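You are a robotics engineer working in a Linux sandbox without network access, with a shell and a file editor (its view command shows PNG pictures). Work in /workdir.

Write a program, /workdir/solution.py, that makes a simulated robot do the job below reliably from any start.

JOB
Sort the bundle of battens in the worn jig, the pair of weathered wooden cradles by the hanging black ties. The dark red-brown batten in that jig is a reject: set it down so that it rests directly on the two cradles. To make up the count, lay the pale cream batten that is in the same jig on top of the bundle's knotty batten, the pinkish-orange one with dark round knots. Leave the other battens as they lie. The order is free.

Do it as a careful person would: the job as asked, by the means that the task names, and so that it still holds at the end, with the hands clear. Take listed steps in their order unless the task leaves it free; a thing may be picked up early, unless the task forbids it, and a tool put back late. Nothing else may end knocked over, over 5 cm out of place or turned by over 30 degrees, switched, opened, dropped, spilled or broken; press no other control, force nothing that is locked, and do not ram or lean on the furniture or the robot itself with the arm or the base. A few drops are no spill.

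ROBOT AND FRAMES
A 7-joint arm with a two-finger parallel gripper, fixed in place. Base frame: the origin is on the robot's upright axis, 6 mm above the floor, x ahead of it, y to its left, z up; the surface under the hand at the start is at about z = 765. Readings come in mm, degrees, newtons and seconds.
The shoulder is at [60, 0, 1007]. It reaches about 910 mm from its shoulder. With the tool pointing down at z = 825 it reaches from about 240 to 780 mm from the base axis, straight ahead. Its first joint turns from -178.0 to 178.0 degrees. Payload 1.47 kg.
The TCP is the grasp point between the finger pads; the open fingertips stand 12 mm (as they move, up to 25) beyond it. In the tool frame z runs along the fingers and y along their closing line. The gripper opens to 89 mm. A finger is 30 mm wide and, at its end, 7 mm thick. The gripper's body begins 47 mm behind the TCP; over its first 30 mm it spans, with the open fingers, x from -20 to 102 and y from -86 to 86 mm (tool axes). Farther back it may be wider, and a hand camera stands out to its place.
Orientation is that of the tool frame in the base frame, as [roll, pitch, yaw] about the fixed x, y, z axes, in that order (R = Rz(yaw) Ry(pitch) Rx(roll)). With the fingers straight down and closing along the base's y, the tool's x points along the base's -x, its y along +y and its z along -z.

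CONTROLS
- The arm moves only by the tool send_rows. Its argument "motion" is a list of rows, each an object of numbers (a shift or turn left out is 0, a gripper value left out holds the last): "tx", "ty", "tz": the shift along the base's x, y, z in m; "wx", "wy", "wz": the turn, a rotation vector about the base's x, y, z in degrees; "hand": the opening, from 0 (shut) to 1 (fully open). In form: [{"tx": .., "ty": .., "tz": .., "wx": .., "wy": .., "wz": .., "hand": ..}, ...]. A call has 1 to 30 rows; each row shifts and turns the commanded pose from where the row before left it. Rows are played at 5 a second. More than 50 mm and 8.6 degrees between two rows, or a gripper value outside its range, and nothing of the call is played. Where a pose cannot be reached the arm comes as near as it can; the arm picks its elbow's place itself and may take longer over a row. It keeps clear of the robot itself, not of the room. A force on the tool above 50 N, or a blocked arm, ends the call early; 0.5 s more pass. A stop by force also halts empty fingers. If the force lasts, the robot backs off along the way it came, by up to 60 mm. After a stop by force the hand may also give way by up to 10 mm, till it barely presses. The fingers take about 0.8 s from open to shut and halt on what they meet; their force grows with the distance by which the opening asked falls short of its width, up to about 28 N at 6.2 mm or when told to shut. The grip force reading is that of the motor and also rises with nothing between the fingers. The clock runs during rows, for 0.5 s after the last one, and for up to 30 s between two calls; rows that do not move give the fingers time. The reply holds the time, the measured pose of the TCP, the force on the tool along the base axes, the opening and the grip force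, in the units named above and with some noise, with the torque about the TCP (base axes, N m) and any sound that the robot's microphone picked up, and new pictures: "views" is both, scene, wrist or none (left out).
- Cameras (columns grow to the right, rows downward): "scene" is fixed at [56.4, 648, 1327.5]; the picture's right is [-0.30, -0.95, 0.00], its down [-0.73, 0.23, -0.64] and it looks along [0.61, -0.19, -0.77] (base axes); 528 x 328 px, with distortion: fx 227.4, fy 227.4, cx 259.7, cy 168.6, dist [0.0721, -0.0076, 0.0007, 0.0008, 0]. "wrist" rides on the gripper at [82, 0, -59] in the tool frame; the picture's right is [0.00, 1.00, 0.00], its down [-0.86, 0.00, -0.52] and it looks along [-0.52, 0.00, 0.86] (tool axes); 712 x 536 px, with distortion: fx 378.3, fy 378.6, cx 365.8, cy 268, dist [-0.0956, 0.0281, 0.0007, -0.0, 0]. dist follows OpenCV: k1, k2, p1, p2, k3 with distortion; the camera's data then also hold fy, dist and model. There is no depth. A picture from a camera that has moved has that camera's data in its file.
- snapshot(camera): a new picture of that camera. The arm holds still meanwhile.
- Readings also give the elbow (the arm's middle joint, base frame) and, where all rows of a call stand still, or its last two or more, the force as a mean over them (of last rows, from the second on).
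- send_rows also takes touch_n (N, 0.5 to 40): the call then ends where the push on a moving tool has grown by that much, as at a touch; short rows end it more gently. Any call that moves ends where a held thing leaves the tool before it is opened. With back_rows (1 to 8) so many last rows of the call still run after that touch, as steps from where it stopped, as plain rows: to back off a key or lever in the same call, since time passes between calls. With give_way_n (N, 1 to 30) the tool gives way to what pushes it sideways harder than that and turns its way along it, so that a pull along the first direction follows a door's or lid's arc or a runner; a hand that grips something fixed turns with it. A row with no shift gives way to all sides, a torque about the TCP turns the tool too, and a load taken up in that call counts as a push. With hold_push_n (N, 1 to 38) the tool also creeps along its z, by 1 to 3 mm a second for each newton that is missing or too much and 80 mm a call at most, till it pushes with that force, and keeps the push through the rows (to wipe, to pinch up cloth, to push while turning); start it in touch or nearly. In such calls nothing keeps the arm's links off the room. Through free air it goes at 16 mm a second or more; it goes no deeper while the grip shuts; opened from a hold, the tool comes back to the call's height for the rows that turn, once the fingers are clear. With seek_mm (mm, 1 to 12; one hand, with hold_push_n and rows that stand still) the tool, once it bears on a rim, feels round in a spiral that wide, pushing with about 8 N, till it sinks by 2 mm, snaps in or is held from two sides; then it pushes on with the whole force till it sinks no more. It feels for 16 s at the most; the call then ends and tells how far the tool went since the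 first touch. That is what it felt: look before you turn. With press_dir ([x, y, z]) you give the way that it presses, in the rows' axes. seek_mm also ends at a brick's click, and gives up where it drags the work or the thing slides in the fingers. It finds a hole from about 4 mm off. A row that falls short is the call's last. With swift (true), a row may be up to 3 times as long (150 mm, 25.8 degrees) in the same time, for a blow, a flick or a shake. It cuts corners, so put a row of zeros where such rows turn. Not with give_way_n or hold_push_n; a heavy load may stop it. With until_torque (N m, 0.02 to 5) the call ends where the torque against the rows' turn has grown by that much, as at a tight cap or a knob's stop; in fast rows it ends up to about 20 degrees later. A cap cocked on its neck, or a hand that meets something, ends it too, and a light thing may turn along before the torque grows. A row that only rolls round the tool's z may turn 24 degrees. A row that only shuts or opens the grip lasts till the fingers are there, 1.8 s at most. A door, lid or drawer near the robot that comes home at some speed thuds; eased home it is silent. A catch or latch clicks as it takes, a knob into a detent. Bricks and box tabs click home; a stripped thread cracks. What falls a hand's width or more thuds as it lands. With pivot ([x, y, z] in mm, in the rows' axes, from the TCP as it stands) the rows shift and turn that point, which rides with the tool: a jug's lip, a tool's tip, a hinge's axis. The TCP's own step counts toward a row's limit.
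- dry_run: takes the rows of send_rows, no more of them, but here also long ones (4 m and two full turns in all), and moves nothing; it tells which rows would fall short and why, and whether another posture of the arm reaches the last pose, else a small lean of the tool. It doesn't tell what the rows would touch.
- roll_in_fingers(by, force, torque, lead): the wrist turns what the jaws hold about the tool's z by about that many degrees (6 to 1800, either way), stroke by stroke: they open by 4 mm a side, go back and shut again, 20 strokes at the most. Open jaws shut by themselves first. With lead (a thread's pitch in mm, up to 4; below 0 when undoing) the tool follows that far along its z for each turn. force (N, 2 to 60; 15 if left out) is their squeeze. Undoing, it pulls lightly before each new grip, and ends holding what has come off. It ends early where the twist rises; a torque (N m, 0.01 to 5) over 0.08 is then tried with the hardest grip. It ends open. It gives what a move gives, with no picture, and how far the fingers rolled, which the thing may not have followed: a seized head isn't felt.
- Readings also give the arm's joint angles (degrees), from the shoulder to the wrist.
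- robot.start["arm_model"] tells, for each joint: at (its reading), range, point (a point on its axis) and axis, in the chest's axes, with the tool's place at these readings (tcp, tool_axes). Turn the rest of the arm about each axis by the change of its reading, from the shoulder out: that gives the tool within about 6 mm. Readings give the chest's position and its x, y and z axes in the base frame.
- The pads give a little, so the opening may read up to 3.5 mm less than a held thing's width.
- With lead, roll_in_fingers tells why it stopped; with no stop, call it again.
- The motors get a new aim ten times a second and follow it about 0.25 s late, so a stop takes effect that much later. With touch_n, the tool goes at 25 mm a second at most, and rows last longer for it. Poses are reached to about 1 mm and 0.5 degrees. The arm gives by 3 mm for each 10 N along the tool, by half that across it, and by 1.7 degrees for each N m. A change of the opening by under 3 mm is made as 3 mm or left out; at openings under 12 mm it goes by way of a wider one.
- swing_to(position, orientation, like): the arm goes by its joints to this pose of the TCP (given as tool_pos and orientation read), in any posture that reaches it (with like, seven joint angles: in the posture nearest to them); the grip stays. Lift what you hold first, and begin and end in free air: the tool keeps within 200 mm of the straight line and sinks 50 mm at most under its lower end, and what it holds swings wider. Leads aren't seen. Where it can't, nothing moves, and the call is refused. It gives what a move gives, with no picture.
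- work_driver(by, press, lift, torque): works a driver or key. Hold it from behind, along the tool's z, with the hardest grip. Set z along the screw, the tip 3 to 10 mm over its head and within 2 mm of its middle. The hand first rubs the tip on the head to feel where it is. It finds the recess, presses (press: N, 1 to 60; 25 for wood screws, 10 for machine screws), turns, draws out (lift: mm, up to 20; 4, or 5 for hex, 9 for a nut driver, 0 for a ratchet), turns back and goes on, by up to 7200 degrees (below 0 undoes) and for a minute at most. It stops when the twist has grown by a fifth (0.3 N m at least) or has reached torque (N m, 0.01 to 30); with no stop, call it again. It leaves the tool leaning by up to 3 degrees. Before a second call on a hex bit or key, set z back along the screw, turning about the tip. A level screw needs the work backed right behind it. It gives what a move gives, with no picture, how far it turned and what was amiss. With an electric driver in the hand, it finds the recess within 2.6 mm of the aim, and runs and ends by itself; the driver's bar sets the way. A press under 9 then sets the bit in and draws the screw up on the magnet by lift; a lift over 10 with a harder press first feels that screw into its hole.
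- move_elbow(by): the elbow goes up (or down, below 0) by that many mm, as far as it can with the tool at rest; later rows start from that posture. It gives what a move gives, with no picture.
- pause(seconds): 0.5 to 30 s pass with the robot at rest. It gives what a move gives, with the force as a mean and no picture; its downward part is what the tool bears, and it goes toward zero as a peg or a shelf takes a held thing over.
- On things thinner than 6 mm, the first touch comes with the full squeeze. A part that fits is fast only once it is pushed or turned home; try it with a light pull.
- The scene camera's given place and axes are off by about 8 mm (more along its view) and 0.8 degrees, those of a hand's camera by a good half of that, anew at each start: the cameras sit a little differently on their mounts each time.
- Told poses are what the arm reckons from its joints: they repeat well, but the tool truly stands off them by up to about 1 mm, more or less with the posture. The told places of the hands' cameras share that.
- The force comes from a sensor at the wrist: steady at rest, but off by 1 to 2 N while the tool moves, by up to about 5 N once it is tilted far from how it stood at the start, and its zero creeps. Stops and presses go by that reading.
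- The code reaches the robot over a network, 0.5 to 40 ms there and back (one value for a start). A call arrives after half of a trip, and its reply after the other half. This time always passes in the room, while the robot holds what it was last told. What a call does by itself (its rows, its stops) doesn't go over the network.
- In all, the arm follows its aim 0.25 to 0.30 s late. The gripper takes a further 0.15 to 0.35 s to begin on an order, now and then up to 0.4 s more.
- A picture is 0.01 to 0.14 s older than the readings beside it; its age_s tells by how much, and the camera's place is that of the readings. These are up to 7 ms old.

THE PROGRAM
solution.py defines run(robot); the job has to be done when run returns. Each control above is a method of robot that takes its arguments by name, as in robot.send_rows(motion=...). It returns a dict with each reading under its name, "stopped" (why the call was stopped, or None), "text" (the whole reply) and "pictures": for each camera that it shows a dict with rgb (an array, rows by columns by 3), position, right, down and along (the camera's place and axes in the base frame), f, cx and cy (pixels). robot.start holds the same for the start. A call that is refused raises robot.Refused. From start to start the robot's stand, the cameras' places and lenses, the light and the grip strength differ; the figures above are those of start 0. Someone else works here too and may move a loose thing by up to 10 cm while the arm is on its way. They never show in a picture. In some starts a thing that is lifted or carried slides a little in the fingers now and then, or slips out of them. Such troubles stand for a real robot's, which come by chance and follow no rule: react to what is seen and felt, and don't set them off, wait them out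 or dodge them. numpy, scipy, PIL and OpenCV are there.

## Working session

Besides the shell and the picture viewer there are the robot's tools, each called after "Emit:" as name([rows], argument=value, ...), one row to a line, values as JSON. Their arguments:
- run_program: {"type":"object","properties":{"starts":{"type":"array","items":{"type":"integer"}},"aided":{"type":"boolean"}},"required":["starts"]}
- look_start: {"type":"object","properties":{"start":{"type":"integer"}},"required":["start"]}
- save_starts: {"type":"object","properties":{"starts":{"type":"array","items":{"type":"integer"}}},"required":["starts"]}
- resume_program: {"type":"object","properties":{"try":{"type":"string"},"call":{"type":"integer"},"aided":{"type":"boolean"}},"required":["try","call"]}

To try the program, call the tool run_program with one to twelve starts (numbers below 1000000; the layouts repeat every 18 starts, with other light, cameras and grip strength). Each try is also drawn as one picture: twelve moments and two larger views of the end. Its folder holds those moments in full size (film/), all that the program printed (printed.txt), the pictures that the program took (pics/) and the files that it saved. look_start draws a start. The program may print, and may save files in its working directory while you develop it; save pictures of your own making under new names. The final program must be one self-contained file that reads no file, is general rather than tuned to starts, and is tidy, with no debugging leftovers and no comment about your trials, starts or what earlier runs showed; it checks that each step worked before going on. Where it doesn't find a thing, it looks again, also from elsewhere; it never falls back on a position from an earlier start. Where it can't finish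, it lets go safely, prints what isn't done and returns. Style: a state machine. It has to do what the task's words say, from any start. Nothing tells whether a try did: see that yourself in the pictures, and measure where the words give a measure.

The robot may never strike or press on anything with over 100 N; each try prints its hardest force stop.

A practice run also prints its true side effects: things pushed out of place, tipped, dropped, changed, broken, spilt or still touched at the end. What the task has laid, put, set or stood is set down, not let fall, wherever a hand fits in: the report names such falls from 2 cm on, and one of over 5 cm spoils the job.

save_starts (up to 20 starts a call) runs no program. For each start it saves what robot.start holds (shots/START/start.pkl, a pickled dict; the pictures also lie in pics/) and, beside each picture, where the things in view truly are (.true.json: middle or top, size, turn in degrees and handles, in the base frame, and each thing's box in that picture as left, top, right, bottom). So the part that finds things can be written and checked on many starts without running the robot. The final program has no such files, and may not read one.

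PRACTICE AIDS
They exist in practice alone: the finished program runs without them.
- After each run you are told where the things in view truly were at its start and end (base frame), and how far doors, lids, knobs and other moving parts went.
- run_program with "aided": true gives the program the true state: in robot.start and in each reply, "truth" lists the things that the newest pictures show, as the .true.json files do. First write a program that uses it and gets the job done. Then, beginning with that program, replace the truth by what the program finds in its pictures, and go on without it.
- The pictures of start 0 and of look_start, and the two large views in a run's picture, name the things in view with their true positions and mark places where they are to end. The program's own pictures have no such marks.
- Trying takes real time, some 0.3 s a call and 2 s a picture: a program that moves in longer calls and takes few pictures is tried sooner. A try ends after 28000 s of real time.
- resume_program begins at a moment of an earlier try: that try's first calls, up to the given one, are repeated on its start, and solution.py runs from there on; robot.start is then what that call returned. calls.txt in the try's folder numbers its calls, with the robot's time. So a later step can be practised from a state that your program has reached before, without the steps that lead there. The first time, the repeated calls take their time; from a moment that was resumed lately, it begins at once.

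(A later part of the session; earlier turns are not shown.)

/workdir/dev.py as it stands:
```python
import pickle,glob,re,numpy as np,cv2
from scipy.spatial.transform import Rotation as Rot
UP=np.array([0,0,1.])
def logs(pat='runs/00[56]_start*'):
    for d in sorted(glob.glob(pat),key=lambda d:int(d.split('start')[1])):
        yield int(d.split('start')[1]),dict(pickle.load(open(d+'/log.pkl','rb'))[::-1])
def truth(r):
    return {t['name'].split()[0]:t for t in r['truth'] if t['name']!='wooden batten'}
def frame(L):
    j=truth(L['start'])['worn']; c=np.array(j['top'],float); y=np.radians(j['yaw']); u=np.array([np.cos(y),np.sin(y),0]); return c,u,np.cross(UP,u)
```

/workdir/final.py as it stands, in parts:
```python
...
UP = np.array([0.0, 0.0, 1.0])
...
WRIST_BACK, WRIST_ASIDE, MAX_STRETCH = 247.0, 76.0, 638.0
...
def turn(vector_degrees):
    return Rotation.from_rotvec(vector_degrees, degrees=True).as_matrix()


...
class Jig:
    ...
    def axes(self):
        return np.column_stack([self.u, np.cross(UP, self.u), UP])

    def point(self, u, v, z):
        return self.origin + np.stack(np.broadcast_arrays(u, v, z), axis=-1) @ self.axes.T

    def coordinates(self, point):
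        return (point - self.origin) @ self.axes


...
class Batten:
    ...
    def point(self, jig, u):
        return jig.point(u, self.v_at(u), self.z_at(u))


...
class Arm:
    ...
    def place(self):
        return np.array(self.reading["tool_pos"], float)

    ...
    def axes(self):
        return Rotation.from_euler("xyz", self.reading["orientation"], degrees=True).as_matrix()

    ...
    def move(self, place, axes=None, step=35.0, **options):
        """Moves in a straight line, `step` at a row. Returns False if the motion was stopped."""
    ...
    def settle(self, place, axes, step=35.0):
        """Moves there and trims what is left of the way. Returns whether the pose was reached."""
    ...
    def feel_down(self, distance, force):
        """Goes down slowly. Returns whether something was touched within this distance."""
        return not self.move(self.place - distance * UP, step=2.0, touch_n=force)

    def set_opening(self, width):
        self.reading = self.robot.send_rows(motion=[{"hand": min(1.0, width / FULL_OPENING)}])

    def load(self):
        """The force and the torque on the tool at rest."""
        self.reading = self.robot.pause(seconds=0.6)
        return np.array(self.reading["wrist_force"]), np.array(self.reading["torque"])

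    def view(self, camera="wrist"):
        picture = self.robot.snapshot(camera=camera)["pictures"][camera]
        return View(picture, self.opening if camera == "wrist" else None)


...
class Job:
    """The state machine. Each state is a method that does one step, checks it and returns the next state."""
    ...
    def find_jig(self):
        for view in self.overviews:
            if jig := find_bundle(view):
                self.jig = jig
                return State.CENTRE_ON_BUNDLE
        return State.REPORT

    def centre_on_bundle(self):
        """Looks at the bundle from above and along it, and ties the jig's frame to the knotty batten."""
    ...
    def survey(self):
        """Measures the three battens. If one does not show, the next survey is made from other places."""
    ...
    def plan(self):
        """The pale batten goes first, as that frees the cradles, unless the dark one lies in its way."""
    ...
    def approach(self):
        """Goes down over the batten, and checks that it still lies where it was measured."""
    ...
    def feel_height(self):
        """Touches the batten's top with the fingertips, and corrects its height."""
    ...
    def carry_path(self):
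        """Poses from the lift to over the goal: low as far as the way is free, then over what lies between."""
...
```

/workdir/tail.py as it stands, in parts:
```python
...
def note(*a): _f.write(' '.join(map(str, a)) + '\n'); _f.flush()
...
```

```bash
cd /workdir && cat > summ.py <<'EOF'
import sys,glob,re
for d in sorted(glob.glob('runs/%s_start*'%sys.argv[1])):
    t=open(d+'/notes.txt').read()
    st=re.findall(r'^(\w+) ->',t,re.M)
    plans=re.findall(r'^    (pale|dark) (\d+) (\d+) (True|False)',t,re.M)
    k=re.findall(r'knotty v (\S+) skew (\S+) z (\S+)',t)[-1]; p=re.findall(r'pale v (\S+) skew (\S+) z (\S+).*clar (\S+)',t); dk=re.findall(r'dark v (\S+) skew (\S+) z (\S+).*clar (\S+)',t)
    g=[[float(x) for x in m.split()] for m in re.findall(r'^(?:grip|set_down) .*?\[(.*?)\]',t,re.M)]
    print(d[5:],'states',len(st),'surv',st.count('survey'),[' '.join(x[:3]) for x in plans],'pale-knot %.1f %.1f %.1f'%tuple(float(a)-float(b) for a,b in zip(p[-1],k)),'dark',*dk[-1][:3],'clar',min(x[3] for x in p+dk),'dz',[round(b[2]-a[2],1) for a,b in zip(g[::2],g[1::2])],'feel',[round(float(a)-float(b),1) for a,b in zip(re.findall(r'^    z (\S+)',t,re.M),(p[0][2],dk[1][2]))],'tq',[x.split()[1] for x in re.findall(r'torque \[(.*)\]',t)])
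EOF
python summ.py 008; grep -h -A1 -E "^(find_jig|centre_on)" runs/008_start105/notes.txt | cut -c1-150; cat runs/008_start105/calls.txt | head -70 | cut -c1-120
```

```text
008_start101 states 23 surv 3 ['pale 10 0', 'dark 0 0'] pale-knot -2.5 0.7 20.4 dark 127.3 4.0 -23.7 clar 0.74 dz [45.9, -44.1] feel [0.6, 0.2] tq ['6.5', '9.1']
008_start102 states 23 surv 3 ['pale 15 0', 'dark 0 0'] pale-knot -0.3 -0.6 20.7 dark 132.1 -1.5 -10.8 clar 0.69 dz [51.2, -40.2] feel [2.8, 0.3] tq ['12.2', '1.5']
008_start103 states 23 surv 3 ['pale 0 0', 'dark 0 0'] pale-knot -0.4 -3.2 21.6 dark 136.5 4.3 -9.9 clar 0.70 dz [44.1, -44.2] feel [2.5, 1.0] tq ['-0.8', '-11.6']
008_start104 states 23 surv 3 ['pale 0 0', 'dark 0 0'] pale-knot 0.6 0.5 20.0 dark 127.4 3.1 -17.0 clar 0.74 dz [44.0, -40.3] feel [3.8, 1.4] tq ['-11.', '-10.1']
008_start105 states 23 surv 3 ['pale 0 0', 'dark 0 0'] pale-knot -0.3 -1.2 21.7 dark 141.5 1.1 -22.5 clar 0.63 dz [46.0, -43.9] feel [1.0, 0.9] tq ['15.8', '-4.7']
008_start106 states 23 surv 3 ['pale 0 0', 'dark 0 0'] pale-knot -2.4 -0.7 21.8 dark 132.3 2.9 -21.1 clar 0.71 dz [44.1, -44.1] feel [2.1, 0.6] tq ['-4.6', '9.1']
008_start107 states 23 surv 3 ['pale 0 0', 'dark 0 0'] pale-knot -0.3 1.2 20.7 dark 138.5 4.6 -11.6 clar 0.68 dz [43.9, -44.0] feel [-0.1, -0.9] tq ['9.5', '9.2']
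008_start108 states 23 surv 3 ['pale 0 0', 'dark 0 0'] pale-knot -1.9 -3.0 21.9 dark 128.9 5.1 -23.9 clar 0.69 dz [44.0, -43.8] feel [3.1, 0.2] tq ['-1.2', '2.3']
008_start109 states 23 surv 3 ['pale 0 0', 'dark 0 0'] pale-knot -0.8 -3.8 19.3 dark 134.5 0.3 -22.5 clar 0.73 dz [47.4, -40.4] feel [-0.9, 0.6] tq ['-5.5', '-8.5']
008_start110 states 23 surv 3 ['pale 0 0', 'dark 0 0'] pale-knot 0.0 0.7 20.5 dark 127.5 7.0 -22.2 clar 0.72 dz [44.1, -44.0] feel [0.7, 0.8] tq ['2.1', '-13.5']
008_start111 states 23 surv 3 ['pale 15 0', 'dark 0 0'] pale-knot -1.4 -2.8 21.4 dark 133.2 -3.8 -20.4 clar 0.70 dz [43.6, -43.9] feel [2.7, 1.6] tq ['9.9', '-5.']
008_start112 states 23 surv 3 ['pale 0 0', 'dark 0 0'] pale-knot -0.4 0.6 21.2 dark 133.4 -0.7 -15.4 clar 0.66 dz [44.1, -44.2] feel [2.9, 0.9] tq ['3.6', '-2.9']
find_jig -> CENTRE_ON_BUNDLE t 0.0 cpu 1.0 [ 43.9 -90.7 212.1] F [0.0, 0.0, 0.0] w 88.8 J [  66.  -22.  -30.  116.  -11.   83. -141.]
   jig [439.9 277.6 870. ] -50.5 [4.610000133514404, 0.2800000011920929, 0.09000000357627869]
centre_on_bundle -> SURVEY t 11.2 cpu 1.0 [-293.1   65.9  316.6] F [0.0, 0.4, 0.0] w 88.8 J [ 53.  20. -10.  55.   2. 106.  94.]
   jig [568.9 110.  870. ] -50.51 [4.570000171661377, 0.4699999988079071, 0.25999999046325684]
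1 1.9 s send_rows
2 7.3 s swing_to
3 7.3 s snapshot
4 9.4 s swing_to
5 9.5 s snapshot
6 11.2 s swing_to
7 11.3 s snapshot
8 12.2 s send_rows
9 14.3 s swing_to
10 14.4 s snapshot
11 15.7 s swing_to
12 15.7 s snapshot
13 18.5 s swing_to
14 18.5 s snapshot
15 21.6 s swing_to
16 21.7 s snapshot
17 24.0 s swing_to
18 24.0 s snapshot
19 34.9 s swing_to
20 36.6 s send_rows
21 36.6 s snapshot
22 38.5 s send_rows
23 43.2 s send_rows
24 44.2 s send_rows
25 45.0 s send_rows
26 45.8 s send_rows
27 46.5 s send_rows
28 48.8 s send_rows
29 49.6 s send_rows
30 50.4 s send_rows
31 51.2 s send_rows
32 52.0 s send_rows
33 53.4 s send_rows
34 55.4 s send_rows
35 56.5 s pause
36 57.9 s send_rows
37 59.1 s send_rows
38 60.2 s pause
39 61.4 s pause
40 62.5 s send_rows
41 63.7 s pause
42 65.5 s send_rows
43 66.6 s pause
44 69.8 s send_rows
45 71.0 s pause
46 72.1 s send_rows
47 72.9 s send_rows
48 73.7 s send_rows
49 74.5 s send_rows
50 75.7 s pause
51 78.8 s send_rows
52 80.0 s pause
53 80.7 s send_rows
54 81.9 s pause
55 82.7 s send_rows
56 83.8 s pause
57 85.8 s send_rows
58 87.2 s send_rows
59 88.2 s send_rows
60 89.8 s send_rows
61 91.2 s send_rows
62 92.5 s swing_to
63 92.6 s snapshot
64 94.0 s swing_to
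65 94.1 s snapshot
66 96.8 s swing_to
67 96.8 s snapshot
68 99.9 s swing_to
69 99.9 s snapshot
70 102.2 s swing_to
```

```bash
cd /workdir && cat > fault.py <<'EOF'


import os, re
CASES = eval(open('/workdir/cases.txt').read()) if False else __CASES__
def FAULT(job, state, robot, memo={}):
    global MAX_STRETCH
    if 'case' not in memo:
        t = [t for t in robot.start['truth'] if t['name'].startswith('knotty')]
        key = [k for k, c in LAYOUT.items() if t and abs(c[0] - t[0]['centre'][0]) + abs(c[1] - t[0]['centre'][1]) < 4]
        memo['case'] = CASES.get(key[0] if key else -1, ('none',)); note('CASE', key, memo['case'])
    case = memo['case']
    if memo.get('used'): return
    arm, jig, m = job.arm, job.jig, job.move
    if case[0] == 'reach' and state == 'plan':
        memo['used'] = True; MAX_STRETCH = case[1]
    if case[0] == 'stale' and state == case[2] and m.name == case[1]:
        memo['used'] = True; b = m.batten
        b.near += case[3]; b.far += case[3]; b.v += case[4]
    if case[0] == 'drop' and state == 'carry' and m.name == case[1]:
        memo['used'] = True
        path = list(job.carry_path())
        for p, a in path[:-1]: arm.move(p, a, step=12.)
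        q = jig.coordinates(arm.place); a = path[-1][1]
        if len(case) > 3: a = turn(UP * case[3]) @ a
        arm.move(jig.point(q[0], case[2], q[2]), a, step=12.)
        arm.set_opening(45); arm.load(); arm.set_opening(0)
        job.carry_path = lambda: (job.__dict__.pop('carry_path'), [(arm.place, arm.axes)])[1]
EOF
cat > mk.py <<'EOF'
import sys
from dev import *
lay={s%18:truth(L['start'])['knotty']['centre'][:2] for s,L in logs()}
f=open('fault.py').read().replace("eval(open('/workdir/cases.txt').read()) if False else __CASES__",sys.argv[1]+'\nLAYOUT = %r'%lay)
open('solution.py','w').write(open('final.py').read()+f+open('tail.py').read())
EOF
python mk.py "{1:('drop','pale',140),2:('drop','pale',105),3:('drop','pale',88),4:('drop','pale',68),5:('drop','pale',45),7:('drop','pale',20),8:('drop','dark',88),9:('drop','dark',120),10:('stale','pale','approach',100,0),11:('stale','dark','approach',-60,0),12:('stale','pale','feel_height',0,-22),6:('reach',615)}"; python -c "import solution"
```

```text
(no output)
```

Emit:
run_program(starts=[1,2,3,4,5,6,7,8,9,10,11,12], aided=true)

```text
start 1: the program ran to its end; ended at 236 s after 162 calls; force stops 0; side effects: none; picture: runs/009_start1/film.png
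truly, at the start (base frame, mm): dark heartwood batten middle [658.0, 24.0, 881.0], turned -51.0 degrees; worn bundling jig top [696.0, 56.0, 826.0], turned -51.0 degrees; pale sapwood batten middle [747.0, 97.0, 837.0], turned -51.0 degrees; knotty batten middle [612.0, -29.0, 859.0], turned -52.0 degrees; bark splinter middle [543.0, 528.0, 768.0], turned -51.0 degrees; wooden batten middle [654.0, 24.0, 859.0], turned -52.0 degrees; wooden batten middle [636.0, -5.0, 859.0], turned -52.0 degrees; wooden batten middle [638.0, -8.0, 837.0], turned -52.0 degrees; wooden batten middle [666.0, 9.0, 837.0], turned -52.0 degrees; wooden batten middle [837.0, 322.0, 799.0], turned -55.0 degrees
truly, at the end (base frame, mm): dark heartwood batten middle [714.0, 58.0, 837.0], turned -52.0 degrees; worn bundling jig top [696.0, 56.0, 826.0], turned -51.0 degrees; pale sapwood batten middle [609.0, -25.0, 881.0], turned -52.0 degrees; knotty batten middle [613.0, -29.0, 859.0], turned -52.0 degrees; wooden batten middle [636.0, -5.0, 859.0], turned -52.0 degrees; wooden batten middle [654.0, 24.0, 859.0], turned -52.0 degrees; wooden batten middle [638.0, -8.0, 837.0], turned -52.0 degrees; wooden batten middle [666.0, 9.0, 837.0], turned -52.0 degrees
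pale batten: it slipped; looking again
done: the pale batten lies on the knotty one
done: the dark batten rests on the cradles

start 2: the program ran to its end; ended at 332 s after 233 calls; force stops 0; side effects: none; picture: runs/009_start2/film.png
truly, at the start (base frame, mm): dark heartwood batten middle [584.0, 58.0, 880.0], turned -39.0 degrees; worn bundling jig top [616.0, 96.0, 825.0], turned -39.0 degrees; pale sapwood batten middle [657.0, 146.0, 836.0], turned -39.0 degrees; knotty batten middle [551.0, -4.0, 858.0], turned -40.0 degrees; wooden batten middle [569.0, 24.0, 858.0], turned -40.0 degrees; wooden batten middle [548.0, -1.0, 836.0], turned -40.0 degrees; wooden batten middle [581.0, 56.0, 858.0], turned -40.0 degrees; wooden batten middle [595.0, 45.0, 836.0], turned -40.0 degrees
truly, at the end (base frame, mm): dark heartwood batten middle [671.0, 142.0, 836.0], turned -40.0 degrees; worn bundling jig top [616.0, 96.0, 825.0], turned -39.0 degrees; pale sapwood batten middle [613.0, 88.0, 836.0], turned -39.0 degrees; knotty batten middle [548.0, -7.0, 858.0], turned -40.0 degrees; wooden batten middle [565.0, 20.0, 858.0], turned -40.0 degrees; wooden batten middle [576.0, 52.0, 858.0], turned -40.0 degrees; wooden batten middle [548.0, -1.0, 836.0], turned -40.0 degrees; wooden batten middle [571.0, 22.0, 836.0], turned -40.0 degrees; wooden batten middle [595.0, 45.0, 836.0], turned -40.0 degrees
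pale batten: it slipped; looking again
pale batten: the fingers do not get down beside it; looking again
pale batten: the fingers do not get down beside it; looking again
pale batten: the fingers do not get down beside it; looking again
pale batten: the fingers do not get down beside it; looking again
NOT done: the pale batten lies on the knotty one
done: the dark batten rests on the cradles

start 3: the program ran to its end; ended at 341 s after 233 calls; force stops 0; side effects: stock was dropped, not set down; picture: runs/009_start3/film.png
truly, at the start (base frame, mm): dark heartwood batten middle [687.0, 101.0, 884.0], turned -46.0 degrees; worn bundling jig top [723.0, 136.0, 829.0], turned -46.0 degrees; pale sapwood batten middle [770.0, 181.0, 840.0], turned -46.0 degrees; knotty batten middle [646.0, 44.0, 862.0], turned -47.0 degrees; wooden batten middle [644.0, 47.0, 840.0], turned -47.0 degrees; wooden batten middle [668.0, 70.0, 862.0], turned -47.0 degrees; wooden batten middle [684.0, 100.0, 862.0], turned -47.0 degrees; wooden batten middle [670.0, 67.0, 840.0], turned -47.0 degrees; wooden batten middle [696.0, 87.0, 840.0], turned -47.0 degrees
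truly, at the end (base frame, mm): dark heartwood batten middle [795.0, 186.0, 840.0], turned -47.0 degrees; worn bundling jig top [723.0, 136.0, 829.0], turned -46.0 degrees; pale sapwood batten middle [726.0, 143.0, 845.0], turned -45.0 degrees; knotty batten middle [646.0, 44.0, 862.0], turned -47.0 degrees; wooden batten middle [668.0, 69.0, 862.0], turned -47.0 degrees; wooden batten middle [684.0, 100.0, 862.0], turned -47.0 degrees; wooden batten middle [644.0, 47.0, 840.0], turned -47.0 degrees; wooden batten middle [670.0, 67.0, 840.0], turned -47.0 degrees; wooden batten middle [697.0, 87.0, 840.0], turned -47.0 degrees
pale batten: it slipped; looking again
pale batten: the fingers do not get down beside it; looking again
pale batten: the fingers do not get down beside it; looking again
pale batten: the fingers do not get down beside it; looking again
pale batten: the fingers do not get down beside it; looking again
NOT done: the pale batten lies on the knotty one
done: the dark batten rests on the cradles

start 4: the program ran to its end; ended at 505 s after 352 calls; force stops 0; side effects: none; picture: runs/009_start4/film.png
truly, at the start (base frame, mm): dark heartwood batten middle [647.0, 106.0, 889.0], turned -39.0 degrees; worn bundling jig top [679.0, 144.0, 834.0], turned -39.0 degrees; pale sapwood batten middle [720.0, 195.0, 845.0], turned -39.0 degrees; knotty batten middle [614.0, 45.0, 867.0], turned -40.0 degrees; wooden batten middle [611.0, 47.0, 845.0], turned -40.0 degrees
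truly, at the end (base frame, mm): dark heartwood batten middle [645.0, 103.0, 889.0], turned -40.0 degrees; worn bundling jig top [679.0, 144.0, 834.0], turned -39.0 degrees; pale sapwood batten middle [696.0, 148.0, 845.0], turned -40.0 degrees; knotty batten middle [614.0, 45.0, 867.0], turned -40.0 degrees; wooden batten middle [632.0, 72.0, 867.0], turned -40.0 degrees; wooden batten middle [644.0, 104.0, 867.0], turned -40.0 degrees; wooden batten middle [611.0, 47.0, 845.0], turned -40.0 degrees; wooden batten middle [635.0, 70.0, 845.0], turned -40.0 degrees; wooden batten middle [659.0, 93.0, 845.0], turned -40.0 degrees
pale batten: it slipped; looking again
dark batten: the fingers do not get down beside it; looking again
dark batten: the fingers do not get down beside it; looking again
dark batten: the fingers do not get down beside it; looking again
dark batten: the fingers do not get down beside it; looking again
dark batten: the fingers do not get down beside it; looking again
pale batten: the fingers do not get down beside it; looking again
pale batten: the fingers do not get down beside it; looking again
pale batten: the fingers do not get down beside it; looking again
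NOT done: the pale batten lies on the knotty one
NOT done: the dark batten rests on the cradles

start 5: the program ran to its end; ended at 217 s after 154 calls; force stops 0; side effects: none; picture: runs/009_start5/film.png
truly, at the start (base frame, mm): dark heartwood batten middle [610.0, 78.0, 880.0], turned -47.0 degrees; worn bundling jig top [646.0, 112.0, 825.0], turned -47.0 degrees; pale sapwood batten middle [694.0, 157.0, 836.0], turned -47.0 degrees; knotty batten middle [569.0, 21.0, 858.0], turned -47.0 degrees; wooden batten middle [567.0, 24.0, 836.0], turned -47.0 degrees; wooden batten middle [591.0, 46.0, 858.0], turned -47.0 degrees; wooden batten middle [607.0, 77.0, 858.0], turned -47.0 degrees
truly, at the end (base frame, mm): dark heartwood batten middle [666.0, 112.0, 836.0], turned -47.0 degrees; worn bundling jig top [646.0, 112.0, 825.0], turned -47.0 degrees; pale sapwood batten middle [569.0, 22.0, 885.0], turned -47.0 degrees; knotty batten middle [569.0, 21.0, 858.0], turned -47.0 degrees; wooden batten middle [591.0, 46.0, 858.0], turned -47.0 degrees; wooden batten middle [607.0, 77.0, 858.0], turned -47.0 degrees; wooden batten middle [567.0, 24.0, 836.0], turned -47.0 degrees; wooden batten middle [593.0, 44.0, 836.0], turned -47.0 degrees; wooden batten middle [620.0, 63.0, 836.0], turned -47.0 degrees
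pale batten: it slipped; looking again
done: the pale batten lies on the knotty one
done: the dark batten rests on the cradles

start 6: the program ran to its end; ended at 216 s after 150 calls; force stops 0; side effects: none; picture: runs/009_start6/film.png
truly, at the start (base frame, mm): dark heartwood batten middle [729.0, 111.0, 885.0], turned -45.0 degrees; worn bundling jig top [764.0, 147.0, 830.0], turned -45.0 degrees; pale sapwood batten middle [810.0, 193.0, 841.0], turned -45.0 degrees; knotty batten middle [689.0, 53.0, 863.0], turned -46.0 degrees; wooden batten middle [687.0, 56.0, 841.0], turned -46.0 degrees; wooden batten middle [710.0, 79.0, 863.0], turned -46.0 degrees; wooden batten middle [713.0, 77.0, 841.0], turned -46.0 degrees; wooden batten middle [725.0, 110.0, 863.0], turned -46.0 degrees
truly, at the end (base frame, mm): dark heartwood batten middle [780.0, 149.0, 841.0], turned -45.0 degrees; worn bundling jig top [764.0, 147.0, 830.0], turned -45.0 degrees; pale sapwood batten middle [689.0, 55.0, 885.0], turned -46.0 degrees; knotty batten middle [689.0, 53.0, 863.0], turned -46.0 degrees; wooden batten middle [710.0, 79.0, 863.0], turned -46.0 degrees; wooden batten middle [725.0, 110.0, 863.0], turned -46.0 degrees; wooden batten middle [687.0, 56.0, 841.0], turned -46.0 degrees; wooden batten middle [713.0, 77.0, 841.0], turned -46.0 degrees; wooden batten middle [739.0, 97.0, 841.0], turned -46.0 degrees
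done: the pale batten lies on the knotty one
done: the dark batten rests on the cradles

start 7: the program ran to its end; ended at 462 s after 315 calls; force stops 0; side effects: none; picture: runs/009_start7/film.png
truly, at the start (base frame, mm): dark heartwood batten middle [592.0, 192.0, 889.0], turned -42.0 degrees; worn bundling jig top [625.0, 229.0, 834.0], turned -42.0 degrees; pale sapwood batten middle [669.0, 278.0, 845.0], turned -42.0 degrees; knotty batten middle [556.0, 132.0, 867.0], turned -42.0 degrees; wooden batten middle [576.0, 159.0, 867.0], turned -42.0 degrees; wooden batten middle [553.0, 135.0, 845.0], turned -42.0 degrees; wooden batten middle [589.0, 191.0, 867.0], turned -42.0 degrees
truly, at the end (base frame, mm): dark heartwood batten middle [592.0, 192.0, 889.0], turned -42.0 degrees; worn bundling jig top [625.0, 229.0, 834.0], turned -42.0 degrees; pale sapwood batten middle [560.0, 160.0, 889.0], turned -42.0 degrees; knotty batten middle [556.0, 132.0, 867.0], turned -42.0 degrees; wooden batten middle [576.0, 159.0, 867.0], turned -42.0 degrees; wooden batten middle [589.0, 191.0, 867.0], turned -42.0 degrees; wooden batten middle [553.0, 135.0, 845.0], turned -42.0 degrees; wooden batten middle [603.0, 179.0, 845.0], turned -42.0 degrees
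pale batten: it slipped; looking again
pale batten: the fingers do not get down beside it; looking again
pale batten: the fingers do not get down beside it; looking again
pale batten: the fingers do not get down beside it; looking again
pale batten: the fingers do not get down beside it; looking again
dark batten: the fingers do not get down beside it; looking again
dark batten: the fingers do not get down beside it; looking again
dark batten: the fingers do not get down beside it; looking again
dark batten: the fingers do not get down beside it; looking again
dark batten: the fingers do not get down beside it; looking again
NOT done: the pale batten lies on the knotty one
NOT done: the dark batten rests on the cradles

start 8: the program ran to its end; ended at 153 s after 109 calls; force stops 0; side effects: none; picture: runs/009_start8/film.png
truly, at the start (base frame, mm): dark heartwood batten middle [612.0, 114.0, 889.0], turned -50.0 degrees; worn bundling jig top [651.0, 146.0, 834.0], turned -50.0 degrees; pale sapwood batten middle [701.0, 187.0, 845.0], turned -50.0 degrees; knotty batten middle [567.0, 60.0, 867.0], turned -51.0 degrees; wooden batten middle [609.0, 113.0, 867.0], turned -51.0 degrees; wooden batten middle [590.0, 84.0, 867.0], turned -51.0 degrees; wooden batten middle [565.0, 63.0, 845.0], turned -51.0 degrees; wooden batten middle [593.0, 81.0, 845.0], turned -51.0 degrees; wooden batten middle [621.0, 99.0, 845.0], turned -51.0 degrees
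truly, at the end (base frame, mm): dark heartwood batten middle [658.0, 152.0, 850.0], turned -51.0 degrees; worn bundling jig top [651.0, 146.0, 834.0], turned -50.0 degrees; pale sapwood batten middle [571.0, 55.0, 889.0], turned -51.0 degrees; knotty batten middle [567.0, 60.0, 867.0], turned -51.0 degrees; wooden batten middle [590.0, 83.0, 867.0], turned -51.0 degrees; wooden batten middle [608.0, 112.0, 867.0], turned -51.0 degrees; wooden batten middle [565.0, 63.0, 845.0], turned -51.0 degrees; wooden batten middle [593.0, 81.0, 845.0], turned -51.0 degrees; wooden batten middle [620.0, 99.0, 845.0], turned -51.0 degrees
dark batten: it slipped; looking again
done: the pale batten lies on the knotty one
done: the dark batten rests on the cradles

start 9: the program ran to its end; ended at 155 s after 112 calls; force stops 0; side effects: none; picture: runs/009_start9/film.png
truly, at the start (base frame, mm): dark heartwood batten middle [534.0, 176.0, 875.0], turned -38.0 degrees; worn bundling jig top [565.0, 215.0, 820.0], turned -38.0 degrees; pale sapwood batten middle [606.0, 266.0, 831.0], turned -38.0 degrees; knotty batten middle [502.0, 115.0, 853.0], turned -39.0 degrees; wooden batten middle [531.0, 175.0, 853.0], turned -39.0 degrees; wooden batten middle [519.0, 142.0, 853.0], turned -39.0 degrees; bark splinter middle [313.0, 643.0, 762.0], turned -38.0 degrees; wooden batten middle [546.0, 163.0, 831.0], turned -39.0 degrees; wooden batten middle [522.0, 140.0, 831.0], turned -39.0 degrees; wooden batten middle [645.0, 505.0, 792.0], turned -42.0 degrees; wooden batten middle [499.0, 117.0, 831.0], turned -39.0 degrees
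truly, at the end (base frame, mm): dark heartwood batten middle [563.0, 213.0, 831.0], turned -39.0 degrees; worn bundling jig top [565.0, 215.0, 820.0], turned -38.0 degrees; pale sapwood batten middle [499.0, 117.0, 875.0], turned -39.0 degrees; knotty batten middle [502.0, 115.0, 853.0], turned -39.0 degrees; wooden batten middle [519.0, 142.0, 853.0], turned -39.0 degrees; wooden batten middle [531.0, 175.0, 853.0], turned -39.0 degrees; wooden batten middle [522.0, 140.0, 831.0], turned -39.0 degrees; wooden batten middle [546.0, 163.0, 831.0], turned -39.0 degrees
dark batten: it slipped; looking again
done: the pale batten lies on the knotty one
done: the dark batten rests on the cradles

start 10: the program ran to its end; ended at 200 s after 146 calls; force stops 0; side effects: none; picture: runs/009_start10/film.png
truly, at the start (base frame, mm): dark heartwood batten middle [418.0, -458.0, 889.0], turned -88.0 degrees; worn bundling jig top [468.0, -456.0, 834.0], turned -88.0 degrees; pale sapwood batten middle [533.0, -454.0, 845.0], turned -88.0 degrees; knotty batten middle [350.0, -473.0, 867.0], turned -89.0 degrees; wooden batten middle [415.0, -456.0, 867.0], turned -89.0 degrees; wooden batten middle [383.0, -469.0, 867.0], turned -89.0 degrees; wooden batten middle [416.0, -475.0, 845.0], turned -89.0 degrees; wooden batten middle [383.0, -472.0, 845.0], turned -89.0 degrees; wooden batten middle [350.0, -469.0, 845.0], turned -89.0 degrees; wooden batten middle [702.0, -411.0, 807.0], turned -91.0 degrees; wooden batten middle [740.0, -328.0, 807.0], turned -92.0 degrees; wooden batten middle [688.0, -503.0, 785.0], turned -91.0 degrees; wooden batten middle [749.0, -476.0, 785.0], turned -91.0 degrees
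truly, at the end (base frame, mm): dark heartwood batten middle [478.0, -474.0, 845.0], turned -88.0 degrees; worn bundling jig top [468.0, -456.0, 834.0], turned -88.0 degrees; pale sapwood batten middle [351.0, -468.0, 889.0], turned -88.0 degrees; knotty batten middle [350.0, -473.0, 867.0], turned -89.0 degrees; wooden batten middle [383.0, -469.0, 867.0], turned -89.0 degrees; wooden batten middle [415.0, -456.0, 867.0], turned -89.0 degrees; wooden batten middle [350.0, -469.0, 845.0], turned -89.0 degrees; wooden batten middle [383.0, -472.0, 845.0], turned -89.0 degrees; wooden batten middle [416.0, -475.0, 845.0], turned -89.0 degrees
pale batten: the hand does not get over it; looking again
done: the pale batten lies on the knotty one
done: the dark batten rests on the cradles

start 11: the program ran to its end; ended at 171 s after 120 calls; force stops 0; side effects: none; picture: runs/009_start11/film.png
truly, at the start (base frame, mm): dark heartwood batten middle [665.0, 164.0, 880.0], turned -40.0 degrees; worn bundling jig top [697.0, 202.0, 825.0], turned -40.0 degrees; pale sapwood batten middle [739.0, 252.0, 836.0], turned -40.0 degrees; knotty batten middle [630.0, 103.0, 858.0], turned -41.0 degrees; wooden batten middle [627.0, 106.0, 836.0], turned -41.0 degrees; wooden batten middle [649.0, 131.0, 858.0], turned -41.0 degrees; wooden batten middle [662.0, 163.0, 858.0], turned -41.0 degrees
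truly, at the end (base frame, mm): dark heartwood batten middle [761.0, 165.0, 836.0], turned -41.0 degrees; worn bundling jig top [697.0, 202.0, 825.0], turned -40.0 degrees; pale sapwood batten middle [628.0, 107.0, 880.0], turned -41.0 degrees; knotty batten middle [631.0, 104.0, 858.0], turned -41.0 degrees; wooden batten middle [649.0, 131.0, 858.0], turned -41.0 degrees; wooden batten middle [662.0, 163.0, 858.0], turned -41.0 degrees; wooden batten middle [627.0, 106.0, 836.0], turned -41.0 degrees; wooden batten middle [652.0, 129.0, 836.0], turned -41.0 degrees; wooden batten middle [676.0, 151.0, 836.0], turned -41.0 degrees
done: the pale batten lies on the knotty one
done: the dark batten rests on the cradles

start 12: the program ran to its end; ended at 212 s after 149 calls; force stops 0; side effects: none; picture: runs/009_start12/film.png
truly, at the start (base frame, mm): dark heartwood batten middle [655.0, 157.0, 894.0], turned -49.0 degrees; worn bundling jig top [693.0, 190.0, 839.0], turned -49.0 degrees; pale sapwood batten middle [742.0, 232.0, 850.0], turned -49.0 degrees; knotty batten middle [612.0, 102.0, 872.0], turned -50.0 degrees; wooden batten middle [609.0, 105.0, 850.0], turned -50.0 degrees; wooden batten middle [634.0, 126.0, 872.0], turned -50.0 degrees; wooden batten middle [652.0, 156.0, 872.0], turned -50.0 degrees
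truly, at the end (base frame, mm): dark heartwood batten middle [716.0, 187.0, 850.0], turned -50.0 degrees; worn bundling jig top [693.0, 190.0, 839.0], turned -49.0 degrees; pale sapwood batten middle [615.0, 98.0, 894.0], turned -49.0 degrees; knotty batten middle [612.0, 102.0, 872.0], turned -50.0 degrees; wooden batten middle [634.0, 126.0, 872.0], turned -50.0 degrees; wooden batten middle [652.0, 156.0, 872.0], turned -50.0 degrees; wooden batten middle [609.0, 105.0, 850.0], turned -50.0 degrees; wooden batten middle [637.0, 124.0, 850.0], turned -50.0 degrees; wooden batten middle [664.0, 142.0, 850.0], turned -50.0 degrees
pale batten: the fingers do not get down beside it; looking again
done: the pale batten lies on the knotty one
done: the dark batten rests on the cradles
```

```bash
cd /workdir && for s in 2 4 7 10 11; do echo "=== $s"; grep -v -E "^(find_jig|centre_on|   jig|let_go|plan|approach -> FEEL|    z |feel_height -> GRIP)" runs/009_start$s/notes.txt | sed -e 's/ cpu [0-9.]*//; s/ J \[.*//; s/stopped in row \([0-9]*\).*\[/row \1 [/' | sed -n '5,48p' | cut -c1-110; done
```

```text
=== 2
      truth knotty [ 9.4  4.4 -1. ] 0.0 0
survey -> PLAN t 19.8 [-19.2 -35.8 285.1] F [-0.3, 0.5, -0.8] w 88.7
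    knotty v 4.2 skew -0.1 z -0.6 pitch 0.3 w 32 ends -649 662 mid 6 clar 0.78
    pale v 187.9 skew 6.1 z -24.0 pitch -0.6 w 32 ends -637 623 mid -7 clar 0.74
    dark v 71.7 skew 5.4 z 20.6 pitch -0.3 w 32 ends -640 626 mid -7 clar 0.71
    pale 0 0 True goal v 4.2 z 21.4
      stopped row 8 [-0.2, 0.4, 0.4]
      truth pale s [ -5.7 188.8 -23. ] 1.0 0
grip -> LIFT t 54.3 [ -6.4 187.7 -16.6] F [-0.6, -0.6, -0.1] w 32.0
      truth pale s [ -6.4 188.2 -12. ] 1.0 0
lift -> CARRY t 57.7 [ -7.  187.7  -5.2] F [-0.5, 0.1, -5.6] w 32.0
    torque [-14.1  -5.   -1.8]
      truth pale s [ -2.2 114.7 -23. ] 1.0 0
carry -> LET_GO t 68.0 [ -6.4 105.1  72.1] F [-0.2, -0.4, -0.1] w 0.0
survey -> PLAN t 84.3 [-18.7 -36.  285.1] F [-0.6, 0.4, 0.4] w 88.7
    knotty v 3.9 skew 0.1 z -0.4 pitch -0.9 w 32 ends -652 665 mid 6 clar 0.78
    pale v 115.4 skew 9.8 z -24.4 pitch 0.1 w 32 ends -634 626 mid -4 clar 0.53
    dark v 71.6 skew 6.2 z 19.9 pitch -1.6 w 32 ends -643 629 mid -7 clar 0.72
    dark 0 0 True goal v 192.4 z -22.4
      stopped row 8 [-0.3, 0.1, 0.7]
      truth dark h [-4.5 72.3 21. ] 1.0 0
grip -> LIFT t 113.6 [-6.5 71.3 26.7] F [0.3, 0.5, 0.5] w 32.0
      truth dark h [-3.8 71.6 33. ] 1.0 0
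lift -> CARRY t 117.0 [-6.4 71.2 38.5] F [0.2, 0.5, -6.1] w 32.0
    torque [-14.6   3.8  -1.8]
      truth dark h [-5.9 72.4 45. ] 1.0 0
      truth dark h [  8.2 192.6  45. ] 0.0 0
      truth dark h [  8.9 193.2   0. ] 0.0 0
carry -> SET_DOWN t 127.8 [  7.2 192.6   5.5] F [-0.3, 0.1, -6.1] w 32.0
      stopped row 15 [0.3, 0.0, -4.5]
      truth dark h [  7.5 193.4 -23. ] 0.0 0
      truth dark h [  8.3 194.  -23. ] 0.0 0
set_down -> LET_GO t 136.1 [  6.7 192.7 -17.2] F [-0.2, 0.1, -0.4] w 32.0
      truth dark h [  7.5 193.4 -23. ] 0.0 0
survey -> PLAN t 155.2 [-18.9 -36.  285.1] F [0.1, 0.4, -0.3] w 88.7
    knotty v 4.2 skew -0.1 z -0.6 pitch -0.6 w 32 ends -649 662 mid 6 clar 0.80
    pale v 115.2 skew 9.1 z -23.5 pitch -0.6 w 32 ends -634 626 mid -4 clar 0.71
    dark v 192.3 skew 2.7 z -23.4 pitch -0.1 w 32 ends -628 641 mid 6 clar 0.70
    pale 0 0 True goal v 4.2 z 21.4
      stopped row 8 [0.1, 0.2, 0.0]
      truth knotty [ 9.2  1.6 -1. ] 0.0 0
      stopped row 7 [1.3, 2.0, 1.0]
      truth knotty [ 8.4  0.9 -1. ] 0.0 0
grip -> LET_GO t 183.0 [ -3.1 119.5  -4.2] F [1.3, 2.0, 1.0] w 56.0
=== 4
      truth knotty [-2.1  5.9  8. ] 0.2 0
      truth bark s [-482.3  296.4  -83. ] 1.2 0
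survey -> PLAN t 22.1 [-19.5 -35.3 285.4] F [-0.6, 0.2, 0.1] w 88.7
    knotty v 4.6 skew 1.5 z 8.3 pitch -0.1 w 32 ends -661 653 mid -4 clar 0.82
    pale v 189.0 skew 7.9 z -15.9 pitch -0.0 w 32 ends -649 614 mid -18 clar 0.81
    dark v 72.6 skew 7.3 z 29.2 pitch -0.6 w 32 ends -652 617 mid -18 clar 0.71
    pale 0 0 True goal v 4.6 z 30.3
      stopped row 8 [-0.1, 0.5, 0.3]
      truth pale s [-17.3 189.5 -14. ] 1.2 0
grip -> LIFT t 56.4 [-17.5 189.1  -9. ] F [-1.2, -0.2, 0.0] w 32.0
      truth pale s [-17.3 189.5  -2. ] 1.2 0
lift -> CARRY t 59.8 [-17.6 188.6   3.1] F [-0.1, 0.3, -5.5] w 32.0
    torque [ 0.9 -3.8  0. ]
      truth pale s [-16.   68.8  52. ] 0.2 0
carry -> LET_GO t 70.9 [-16.8  67.9  79.6] F [0.0, 0.1, 0.0] w 0.0
survey -> PLAN t 88.0 [-19.6 -35.3 284.7] F [0.0, 0.1, 0.1] w 88.7
    knotty v 4.5 skew 1.5 z 7.9 pitch -0.3 w 32 ends -661 653 mid -4 clar 0.81
    pale v 67.3 skew -1.5 z 50.0 pitch -0.3 w 32 ends -649 614 mid -18 clar 0.76
    dark v 4.7 skew 1.2 z 8.1 pitch -0.4 w 32 ends -658 653 mid -2 clar 0.62
    dark 0 0 True goal v 137.0 z -14.1
      stopped row 9 [-0.1, 0.1, 0.4]
      stopped row 6 [0.0, 0.0, 0.6]
grip -> LET_GO t 116.7 [-2.4  6.3 29.2] F [0.0, 0.0, 0.6] w 56.1
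survey -> PLAN t 131.2 [-18.9 -35.3 285. ] F [-0.1, 0.3, 0.1] w 88.7
    knotty v 4.7 skew 1.3 z 6.8 pitch 0.8 w 32 ends -664 653 mid -6 clar 0.81
    pale v 67.4 skew -1.9 z 49.8 pitch 0.7 w 32 ends -652 614 mid -19 clar 0.78
    dark v 5.0 skew 1.5 z 7.5 pitch -0.4 w 32 ends -661 653 mid -4 clar 0.61
    dark 0 0 True goal v 137.4 z -15.2
      stopped row 8 [-0.8, 0.3, 2.3]
      stopped row 6 [-0.4, -0.3, 1.3]
grip -> LET_GO t 159.2 [-3.7  6.1 29.5] F [-0.4, -0.3, 1.3] w 55.1
survey -> PLAN t 173.7 [-19.1 -35.6 285.5] F [-0.2, 0.0, -0.1] w 88.4
    knotty v 4.7 skew 1.3 z 6.8 pitch 0.8 w 32 ends -664 653 mid -6 clar 0.81
    pale v 67.1 skew -1.8 z 50.4 pitch 0.1 w 32 ends -649 614 mid -18 clar 0.78
    dark v 4.6 skew 0.9 z 7.3 pitch -0.4 w 32 ends -655 653 mid -1 clar 0.60
    dark 0 0 True goal v 137.4 z -15.2
      stopped row 8 [0.0, 0.3, 0.4]
      stopped row 6 [0.5, 0.2, 1.6]
grip -> LET_GO t 200.8 [-1.2  5.3 29.2] F [0.5, 0.2, 1.6] w 56.4
survey -> PLAN t 217.5 [-19.5 -35.3 285.7] F [-0.2, 0.1, -0.2] w 88.7
    knotty v 4.7 skew 1.3 z 6.8 pitch 0.8 w 32 ends -664 653 mid -6 clar 0.81
    pale v 67.0 skew -1.1 z 49.6 pitch -0.5 w 32 ends -649 614 mid -18 clar 0.78
    dark v 4.4 skew 1.7 z 7.3 pitch -0.7 w 32 ends -655 653 mid -1 clar 0.63
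    dark 0 0 True goal v 137.4 z -15.2
=== 7
      truth knotty [ 0.7 -2.3  8. ] -0.0 0
      truth bark s [-478.  292.  -83.] -0.0 0
survey -> PLAN t 23.1 [-19.2 -35.8 285.3] F [-0.8, 0.7, 0.6] w 88.8
    knotty v -1.9 skew -1.3 z 8.1 pitch -0.1 w 32 ends -658 653 mid -2 clar 0.80
    pale v 181.8 skew 4.6 z -15.9 pitch -0.2 w 32 ends -643 617 mid -13 clar 0.78
    dark v 65.6 skew 4.2 z 28.9 pitch -0.4 w 32 ends -646 617 mid -14 clar 0.71
    pale 0 0 True goal v -1.9 z 30.1
      stopped row 9 [-0.1, 0.1, 0.2]
grip -> LIFT t 57.9 [-12.8 181.5  -8.5] F [-1.2, -0.7, 0.7] w 32.0
      truth pale s [-12.9 181.8  -3. ] -0.0 0
lift -> CARRY t 61.3 [-12.7 182.    3. ] F [-0.3, -0.2, -5.6] w 32.0
    torque [-15.6   9.5  -1.8]
      truth pale s [-15.   21.2  30. ] -0.0 0
carry -> LET_GO t 74.1 [-14.1  20.8  79.7] F [-0.2, 0.3, 0.2] w 0.0
survey -> PLAN t 91.4 [-18.5 -36.  284.7] F [-1.6, 0.8, 0.7] w 88.8
    knotty v -1.9 skew -1.3 z 8.1 pitch -0.1 w 32 ends -658 653 mid -2 clar 0.80
    pale v 20.6 skew 2.2 z 29.1 pitch 0.7 w 32 ends -649 626 mid -12 clar 0.84
    dark v 66.0 skew 4.3 z 29.4 pitch -0.5 w 32 ends -646 617 mid -14 clar 0.80
    pale 0 0 True goal v -1.9 z 30.1
      stopped row 9 [-0.7, -0.2, 0.7]
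      stopped row 6 [-1.1, -0.5, 1.5]
grip -> LET_GO t 118.5 [-11.4  20.7  50.7] F [-1.1, -0.5, 1.5] w 56.1
survey -> PLAN t 133.8 [-18.5 -36.2 284.6] F [-1.3, 0.1, 0.7] w 88.8
    knotty v -1.9 skew -1.3 z 8.1 pitch -0.1 w 32 ends -658 653 mid -2 clar 0.80
    pale v 20.5 skew 2.5 z 29.4 pitch 1.3 w 32 ends -649 623 mid -13 clar 0.86
    dark v 65.7 skew 4.5 z 29.9 pitch -0.2 w 32 ends -646 614 mid -16 clar 0.81
    pale 0 0 True goal v -1.9 z 30.1
      stopped row 9 [-1.0, -0.4, 0.8]
      stopped row 6 [-1.5, -0.6, 1.9]
grip -> LET_GO t 159.9 [-12.6  21.7  50.6] F [-1.5, -0.6, 1.9] w 56.1
survey -> PLAN t 177.4 [-19.2 -35.1 285.4] F [-1.8, 0.5, 0.6] w 88.8
    knotty v -1.9 skew -1.3 z 8.1 pitch -0.1 w 32 ends -658 653 mid -2 clar 0.80
    pale v 20.4 skew 2.1 z 28.3 pitch 0.8 w 32 ends -649 626 mid -12 clar 0.86
    dark v 65.8 skew 4.4 z 28.6 pitch -0.7 w 32 ends -646 617 mid -14 clar 0.80
    pale 0 0 True goal v -1.9 z 30.1
      stopped row 7 [-0.7, -0.1, 0.2]
      stopped row 6 [-0.6, -0.2, 0.9]
grip -> LET_GO t 204.0 [-11.3  21.1  50.8] F [-0.6, -0.2, 0.9] w 56.4
survey -> PLAN t 220.8 [-19.5 -35.2 285.6] F [-1.8, 0.6, 0.8] w 88.8
    knotty v -1.9 skew -1.3 z 8.1 pitch -0.1 w 32 ends -658 653 mid -2 clar 0.80
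    pale v 20.5 skew 2.2 z 28.0 pitch 0.9 w 32 ends -649 626 mid -12 clar 0.87
    dark v 66.0 skew 4.3 z 28.4 pitch -0.7 w 32 ends -646 617 mid -14 clar 0.79
    pale 0 0 True goal v -1.9 z 30.1
      stopped row 8 [-1.1, 0.1, 1.0]
=== 10
      truth knotty [ 2.9 -2.4  8. ] 0.2 0
      truth bark s [-480.   283.7  -83. ] 1.2 0
survey -> PLAN t 21.4 [-19.5 -35.7 285.3] F [0.1, 0.0, 0.4] w 88.7
    knotty v -1.5 skew 7.0 z 10.0 pitch -1.0 w 32 ends -655 656 mid 0 clar 0.80
    pale v 181.5 skew 13.7 z -12.1 pitch -1.7 w 32 ends -643 614 mid -14 clar 0.81
    dark v 65.9 skew 13.1 z 32.1 pitch -2.1 w 32 ends -646 617 mid -14 clar 0.71
    pale 0 0 True goal v -1.5 z 32.0
feel_height -> LET_GO t 43.8 [ 66.5 167.6  49.6] F [-0.2, 0.1, 0.3] w 16.3
survey -> PLAN t 62.4 [-19.5 -35.8 285.6] F [0.2, 0.1, 0.4] w 88.7
    knotty v -1.6 skew 6.9 z 9.4 pitch -1.1 w 32 ends -655 656 mid 0 clar 0.79
    pale v 181.8 skew 13.8 z -13.2 pitch -2.7 w 32 ends -643 617 mid -13 clar 0.78
    dark v 65.8 skew 12.9 z 31.8 pitch -2.4 w 32 ends -646 620 mid -13 clar 0.70
    pale 0 0 True goal v -1.6 z 31.4
      stopped row 9 [-0.2, 0.0, 0.4]
      truth pale s [-13.4 181.8 -14. ] 1.2 0
grip -> LIFT t 93.2 [-13.  181.1  -7.5] F [-1.5, -0.1, 0.5] w 31.9
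      truth pale s [-14.4 181.8  -2. ] 1.2 0
lift -> CARRY t 96.6 [-13.6 181.7   4.6] F [-0.2, 0.3, -5.4] w 31.9
    torque [-0.1 -7.   0. ]
      truth pale s [-13.7 159.8   8. ] 1.2 0
      truth pale s [-13.7 159.8  78. ] 1.2 1
      truth pale s [-0.1 -1.4 78. ] 1.2 0
      truth pale s [-1.1 -1.4 53. ] 1.2 0
carry -> SET_DOWN t 110.7 [ 0.2 -1.5 59.1] F [-0.1, 0.2, -5.6] w 31.9
      stopped row 14 [-0.2, -0.1, -4.1]
      truth pale s [-1.1 -1.4 30. ] 1.2 0
set_down -> LET_GO t 118.7 [-0.4 -1.8 36.6] F [-0.1, -0.3, 0.5] w 31.9
      truth pale s [-2.1 -1.4 30. ] 1.2 0
survey -> PLAN t 134.6 [-18.6 -35.8 284.9] F [0.1, 0.4, 0.6] w 88.7
    knotty v -1.6 skew 6.9 z 9.4 pitch -1.1 w 32 ends -655 656 mid 0 clar 0.79
    pale v -1.9 skew 11.9 z 31.9 pitch 0.8 w 32 ends -634 632 mid -1 clar 0.70
    dark v 65.4 skew 12.2 z 34.2 pitch -0.5 w 32 ends -646 614 mid -16 clar 0.75
    dark 0 0 True goal v 125.5 z -12.6
      stopped row 10 [-0.3, 0.5, 1.2]
grip -> LIFT t 163.0 [-15.8  65.3  36.1] F [0.3, 0.1, 0.8] w 31.9
      truth dark h [-12.1  65.8  42. ] 1.2 0
lift -> CARRY t 166.4 [-16.1  64.9  47.9] F [0.0, 0.2, -5.3] w 31.9
    torque [ 0.1  3.5 -3.5]
      truth dark h [-12.1  65.8  51. ] 1.2 0
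      truth dark h [  4.8 125.5  51. ] 1.2 0
      truth dark h [  5.8 126.5   7. ] 1.2 0
carry -> SET_DOWN t 176.2 [  1.6 125.9  16.8] F [0.2, 0.1, -5.2] w 31.9
      stopped row 13 [0.1, 0.1, -3.6]
      truth dark h [  5.8 126.5 -14. ] 1.2 0
=== 11
      truth knotty [-4.2 -1.2 -1. ] 0.1 0
survey -> PLAN t 20.9 [-19.3 -35.5 286.2] F [-0.4, 0.2, 1.0] w 88.8
    knotty v 0.4 skew 3.3 z -2.8 pitch -0.4 w 32 ends -664 650 mid -7 clar 0.80
    pale v 184.0 skew 9.6 z -26.3 pitch -0.2 w 32 ends -649 611 mid -19 clar 0.75
    dark v 67.9 skew 9.1 z 18.8 pitch -0.7 w 32 ends -652 611 mid -20 clar 0.71
    pale 15 0 True goal v 0.4 z 19.2
      stopped row 7 [0.0, 0.2, 0.5]
      truth pale s [-19.8 184.1 -23. ] 1.1 0
grip -> LIFT t 55.9 [-25.2 183.7 -14.4] F [-0.4, -1.9, 0.4] w 32.0
      truth pale s [-19.8 184.1 -12. ] 1.1 0
lift -> CARRY t 59.4 [-25.4 183.8  -3.1] F [-0.1, 0.2, -5.3] w 32.0
    torque [-3.6  1.5 -1.8]
      truth pale s [-19.7 153.7   0. ] 1.1 0
      truth pale s [-19.7 153.7  64. ] 1.1 0
      truth pale s [-7.5  1.1 64. ] 0.1 1
      truth pale s [-8.3  0.5 42. ] 1.1 1
carry -> SET_DOWN t 74.3 [-13.7   0.1  50.6] F [-0.1, 0.0, -5.2] w 32.0
      stopped row 13 [-0.3, 0.2, -4.6]
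      truth pale s [-8.3  0.5 21. ] 0.1 0
      truth knotty [-4.8 -0.5 -1. ] 0.1 0
set_down -> LET_GO t 82.3 [-13.5   0.4  29.8] F [-0.3, 0.1, 0.0] w 32.0
      truth knotty [-4.1  0.2 -1. ] 0.1 0
survey -> PLAN t 100.8 [-19.  -35.1 287.1] F [-0.6, 0.1, 1.1] w 88.8
    knotty v 0.4 skew 3.3 z -2.8 pitch -0.4 w 32 ends -664 650 mid -7 clar 0.80
    pale v 0.2 skew 4.7 z 19.1 pitch -0.2 w 32 ends -637 629 mid -4 clar 0.68
    dark v 67.8 skew 9.3 z 20.0 pitch -0.7 w 32 ends -652 614 mid -19 clar 0.73
    dark 0 0 True goal v 131.0 z -24.8
      stopped row 8 [-0.4, -0.4, 1.0]
      truth dark h [-17.8  67.8  20. ] 1.1 0
      truth dark h [-17.8  67.8  21. ] 1.1 0
grip -> LIFT t 131.7 [-78.4  67.1  27.5] F [-0.6, -0.6, 0.5] w 32.0
      truth dark h [-19.2  67.9  31. ] 1.1 1
lift -> CARRY t 135.1 [-79.2  66.8  38.5] F [0.0, -0.2, -5.2] w 32.0
    torque [-1.9 44.9  0. ]
      truth dark h [-17.8  67.8  40. ] 1.1 2
      truth dark h [ 53.1 130.9  31. ] 0.1 10
      truth dark h [ 53.8 130.2  -9. ] 0.1 3
carry -> SET_DOWN t 147.4 [ -7.2 130.5   2.8] F [-0.2, -0.4, -5.0] w 32.0
      stopped row 12 [-1.0, -0.6, -1.9]
      truth dark h [ 53.9 131.6 -23. ] 0.1 0
set_down -> LET_GO t 153.3 [ -7.  130.8 -14.2] F [-0.5, -0.9, 0.1] w 32.0
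survey -> PLAN t 171.2 [-19.  -35.8 286.5] F [-0.6, -0.3, 1.0] w 88.8
    knotty v 0.4 skew 3.3 z -2.8 pitch -0.4 w 32 ends -664 650 mid -7 clar 0.80
    pale v 0.1 skew 5.0 z 18.6 pitch -0.7 w 32 ends -637 629 mid -4 clar 0.70
```

```bash
cd /workdir && cat > exp.py <<'EOF'


def run(robot):
    np.set_printoptions(precision=1, suppress=True)
    job = Job(robot); job.find_jig(); job.centre_on_bundle(); job.survey(); job.plan()
    arm, jig = job.arm, job.jig
    def tr(tag):
        f, m = arm.load()
        print(tag, jig.coordinates(arm.place), jig.axes.T @ f, [(t['name'][:4], jig.coordinates(np.array(t['centre'], float)).round(1).tolist(), t['tilt']) for t in arm.reading['truth'] if t['name'][:4] in ('dark', 'pale', 'knot')])
    job.approach(); job.feel_height()
    m = job.move; tr('felt')
    for push, dv in ((6, -15), (12, -15), (20, -15)):
        arm.move(arm.place + dv * jig.axes[:, 1], step=3., hold_push_n=push); tr('drag %d' % push)
        arm.move(arm.place + 10 * UP); arm.view(); tr('up')
        t = [t for t in arm.reading['truth'] if t['name'][:4] == 'pale'][0]
        arm.settle(np.r_[t['centre'][:2], arm.place[2]], arm.axes); arm.feel_down(20, 3.)
    arm.move(arm.place + 10 * UP)
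    k = job.battens['knotty']; d = job.battens['dark']
    arm.set_opening(40)
    p = jig.coordinates(arm.place)
    arm.move(jig.point(p[0], p[1], d.z + 40))
    for h in (10, 20, 30, 36, 41):
        arm.settle(jig.point(p[0], d.v + 16 + 20 + 30, d.z + 25 - h), arm.axes)
        arm.move(arm.place - 30 * jig.axes[:, 1], step=1., touch_n=2.)
        tr('h %d gap %.1f' % (h, jig.coordinates(arm.place)[1] - 20 - 16))
        arm.move(arm.place + 10 * jig.axes[:, 1])
EOF
cat final.py exp.py > solution.py
```

```text
(no output)
```

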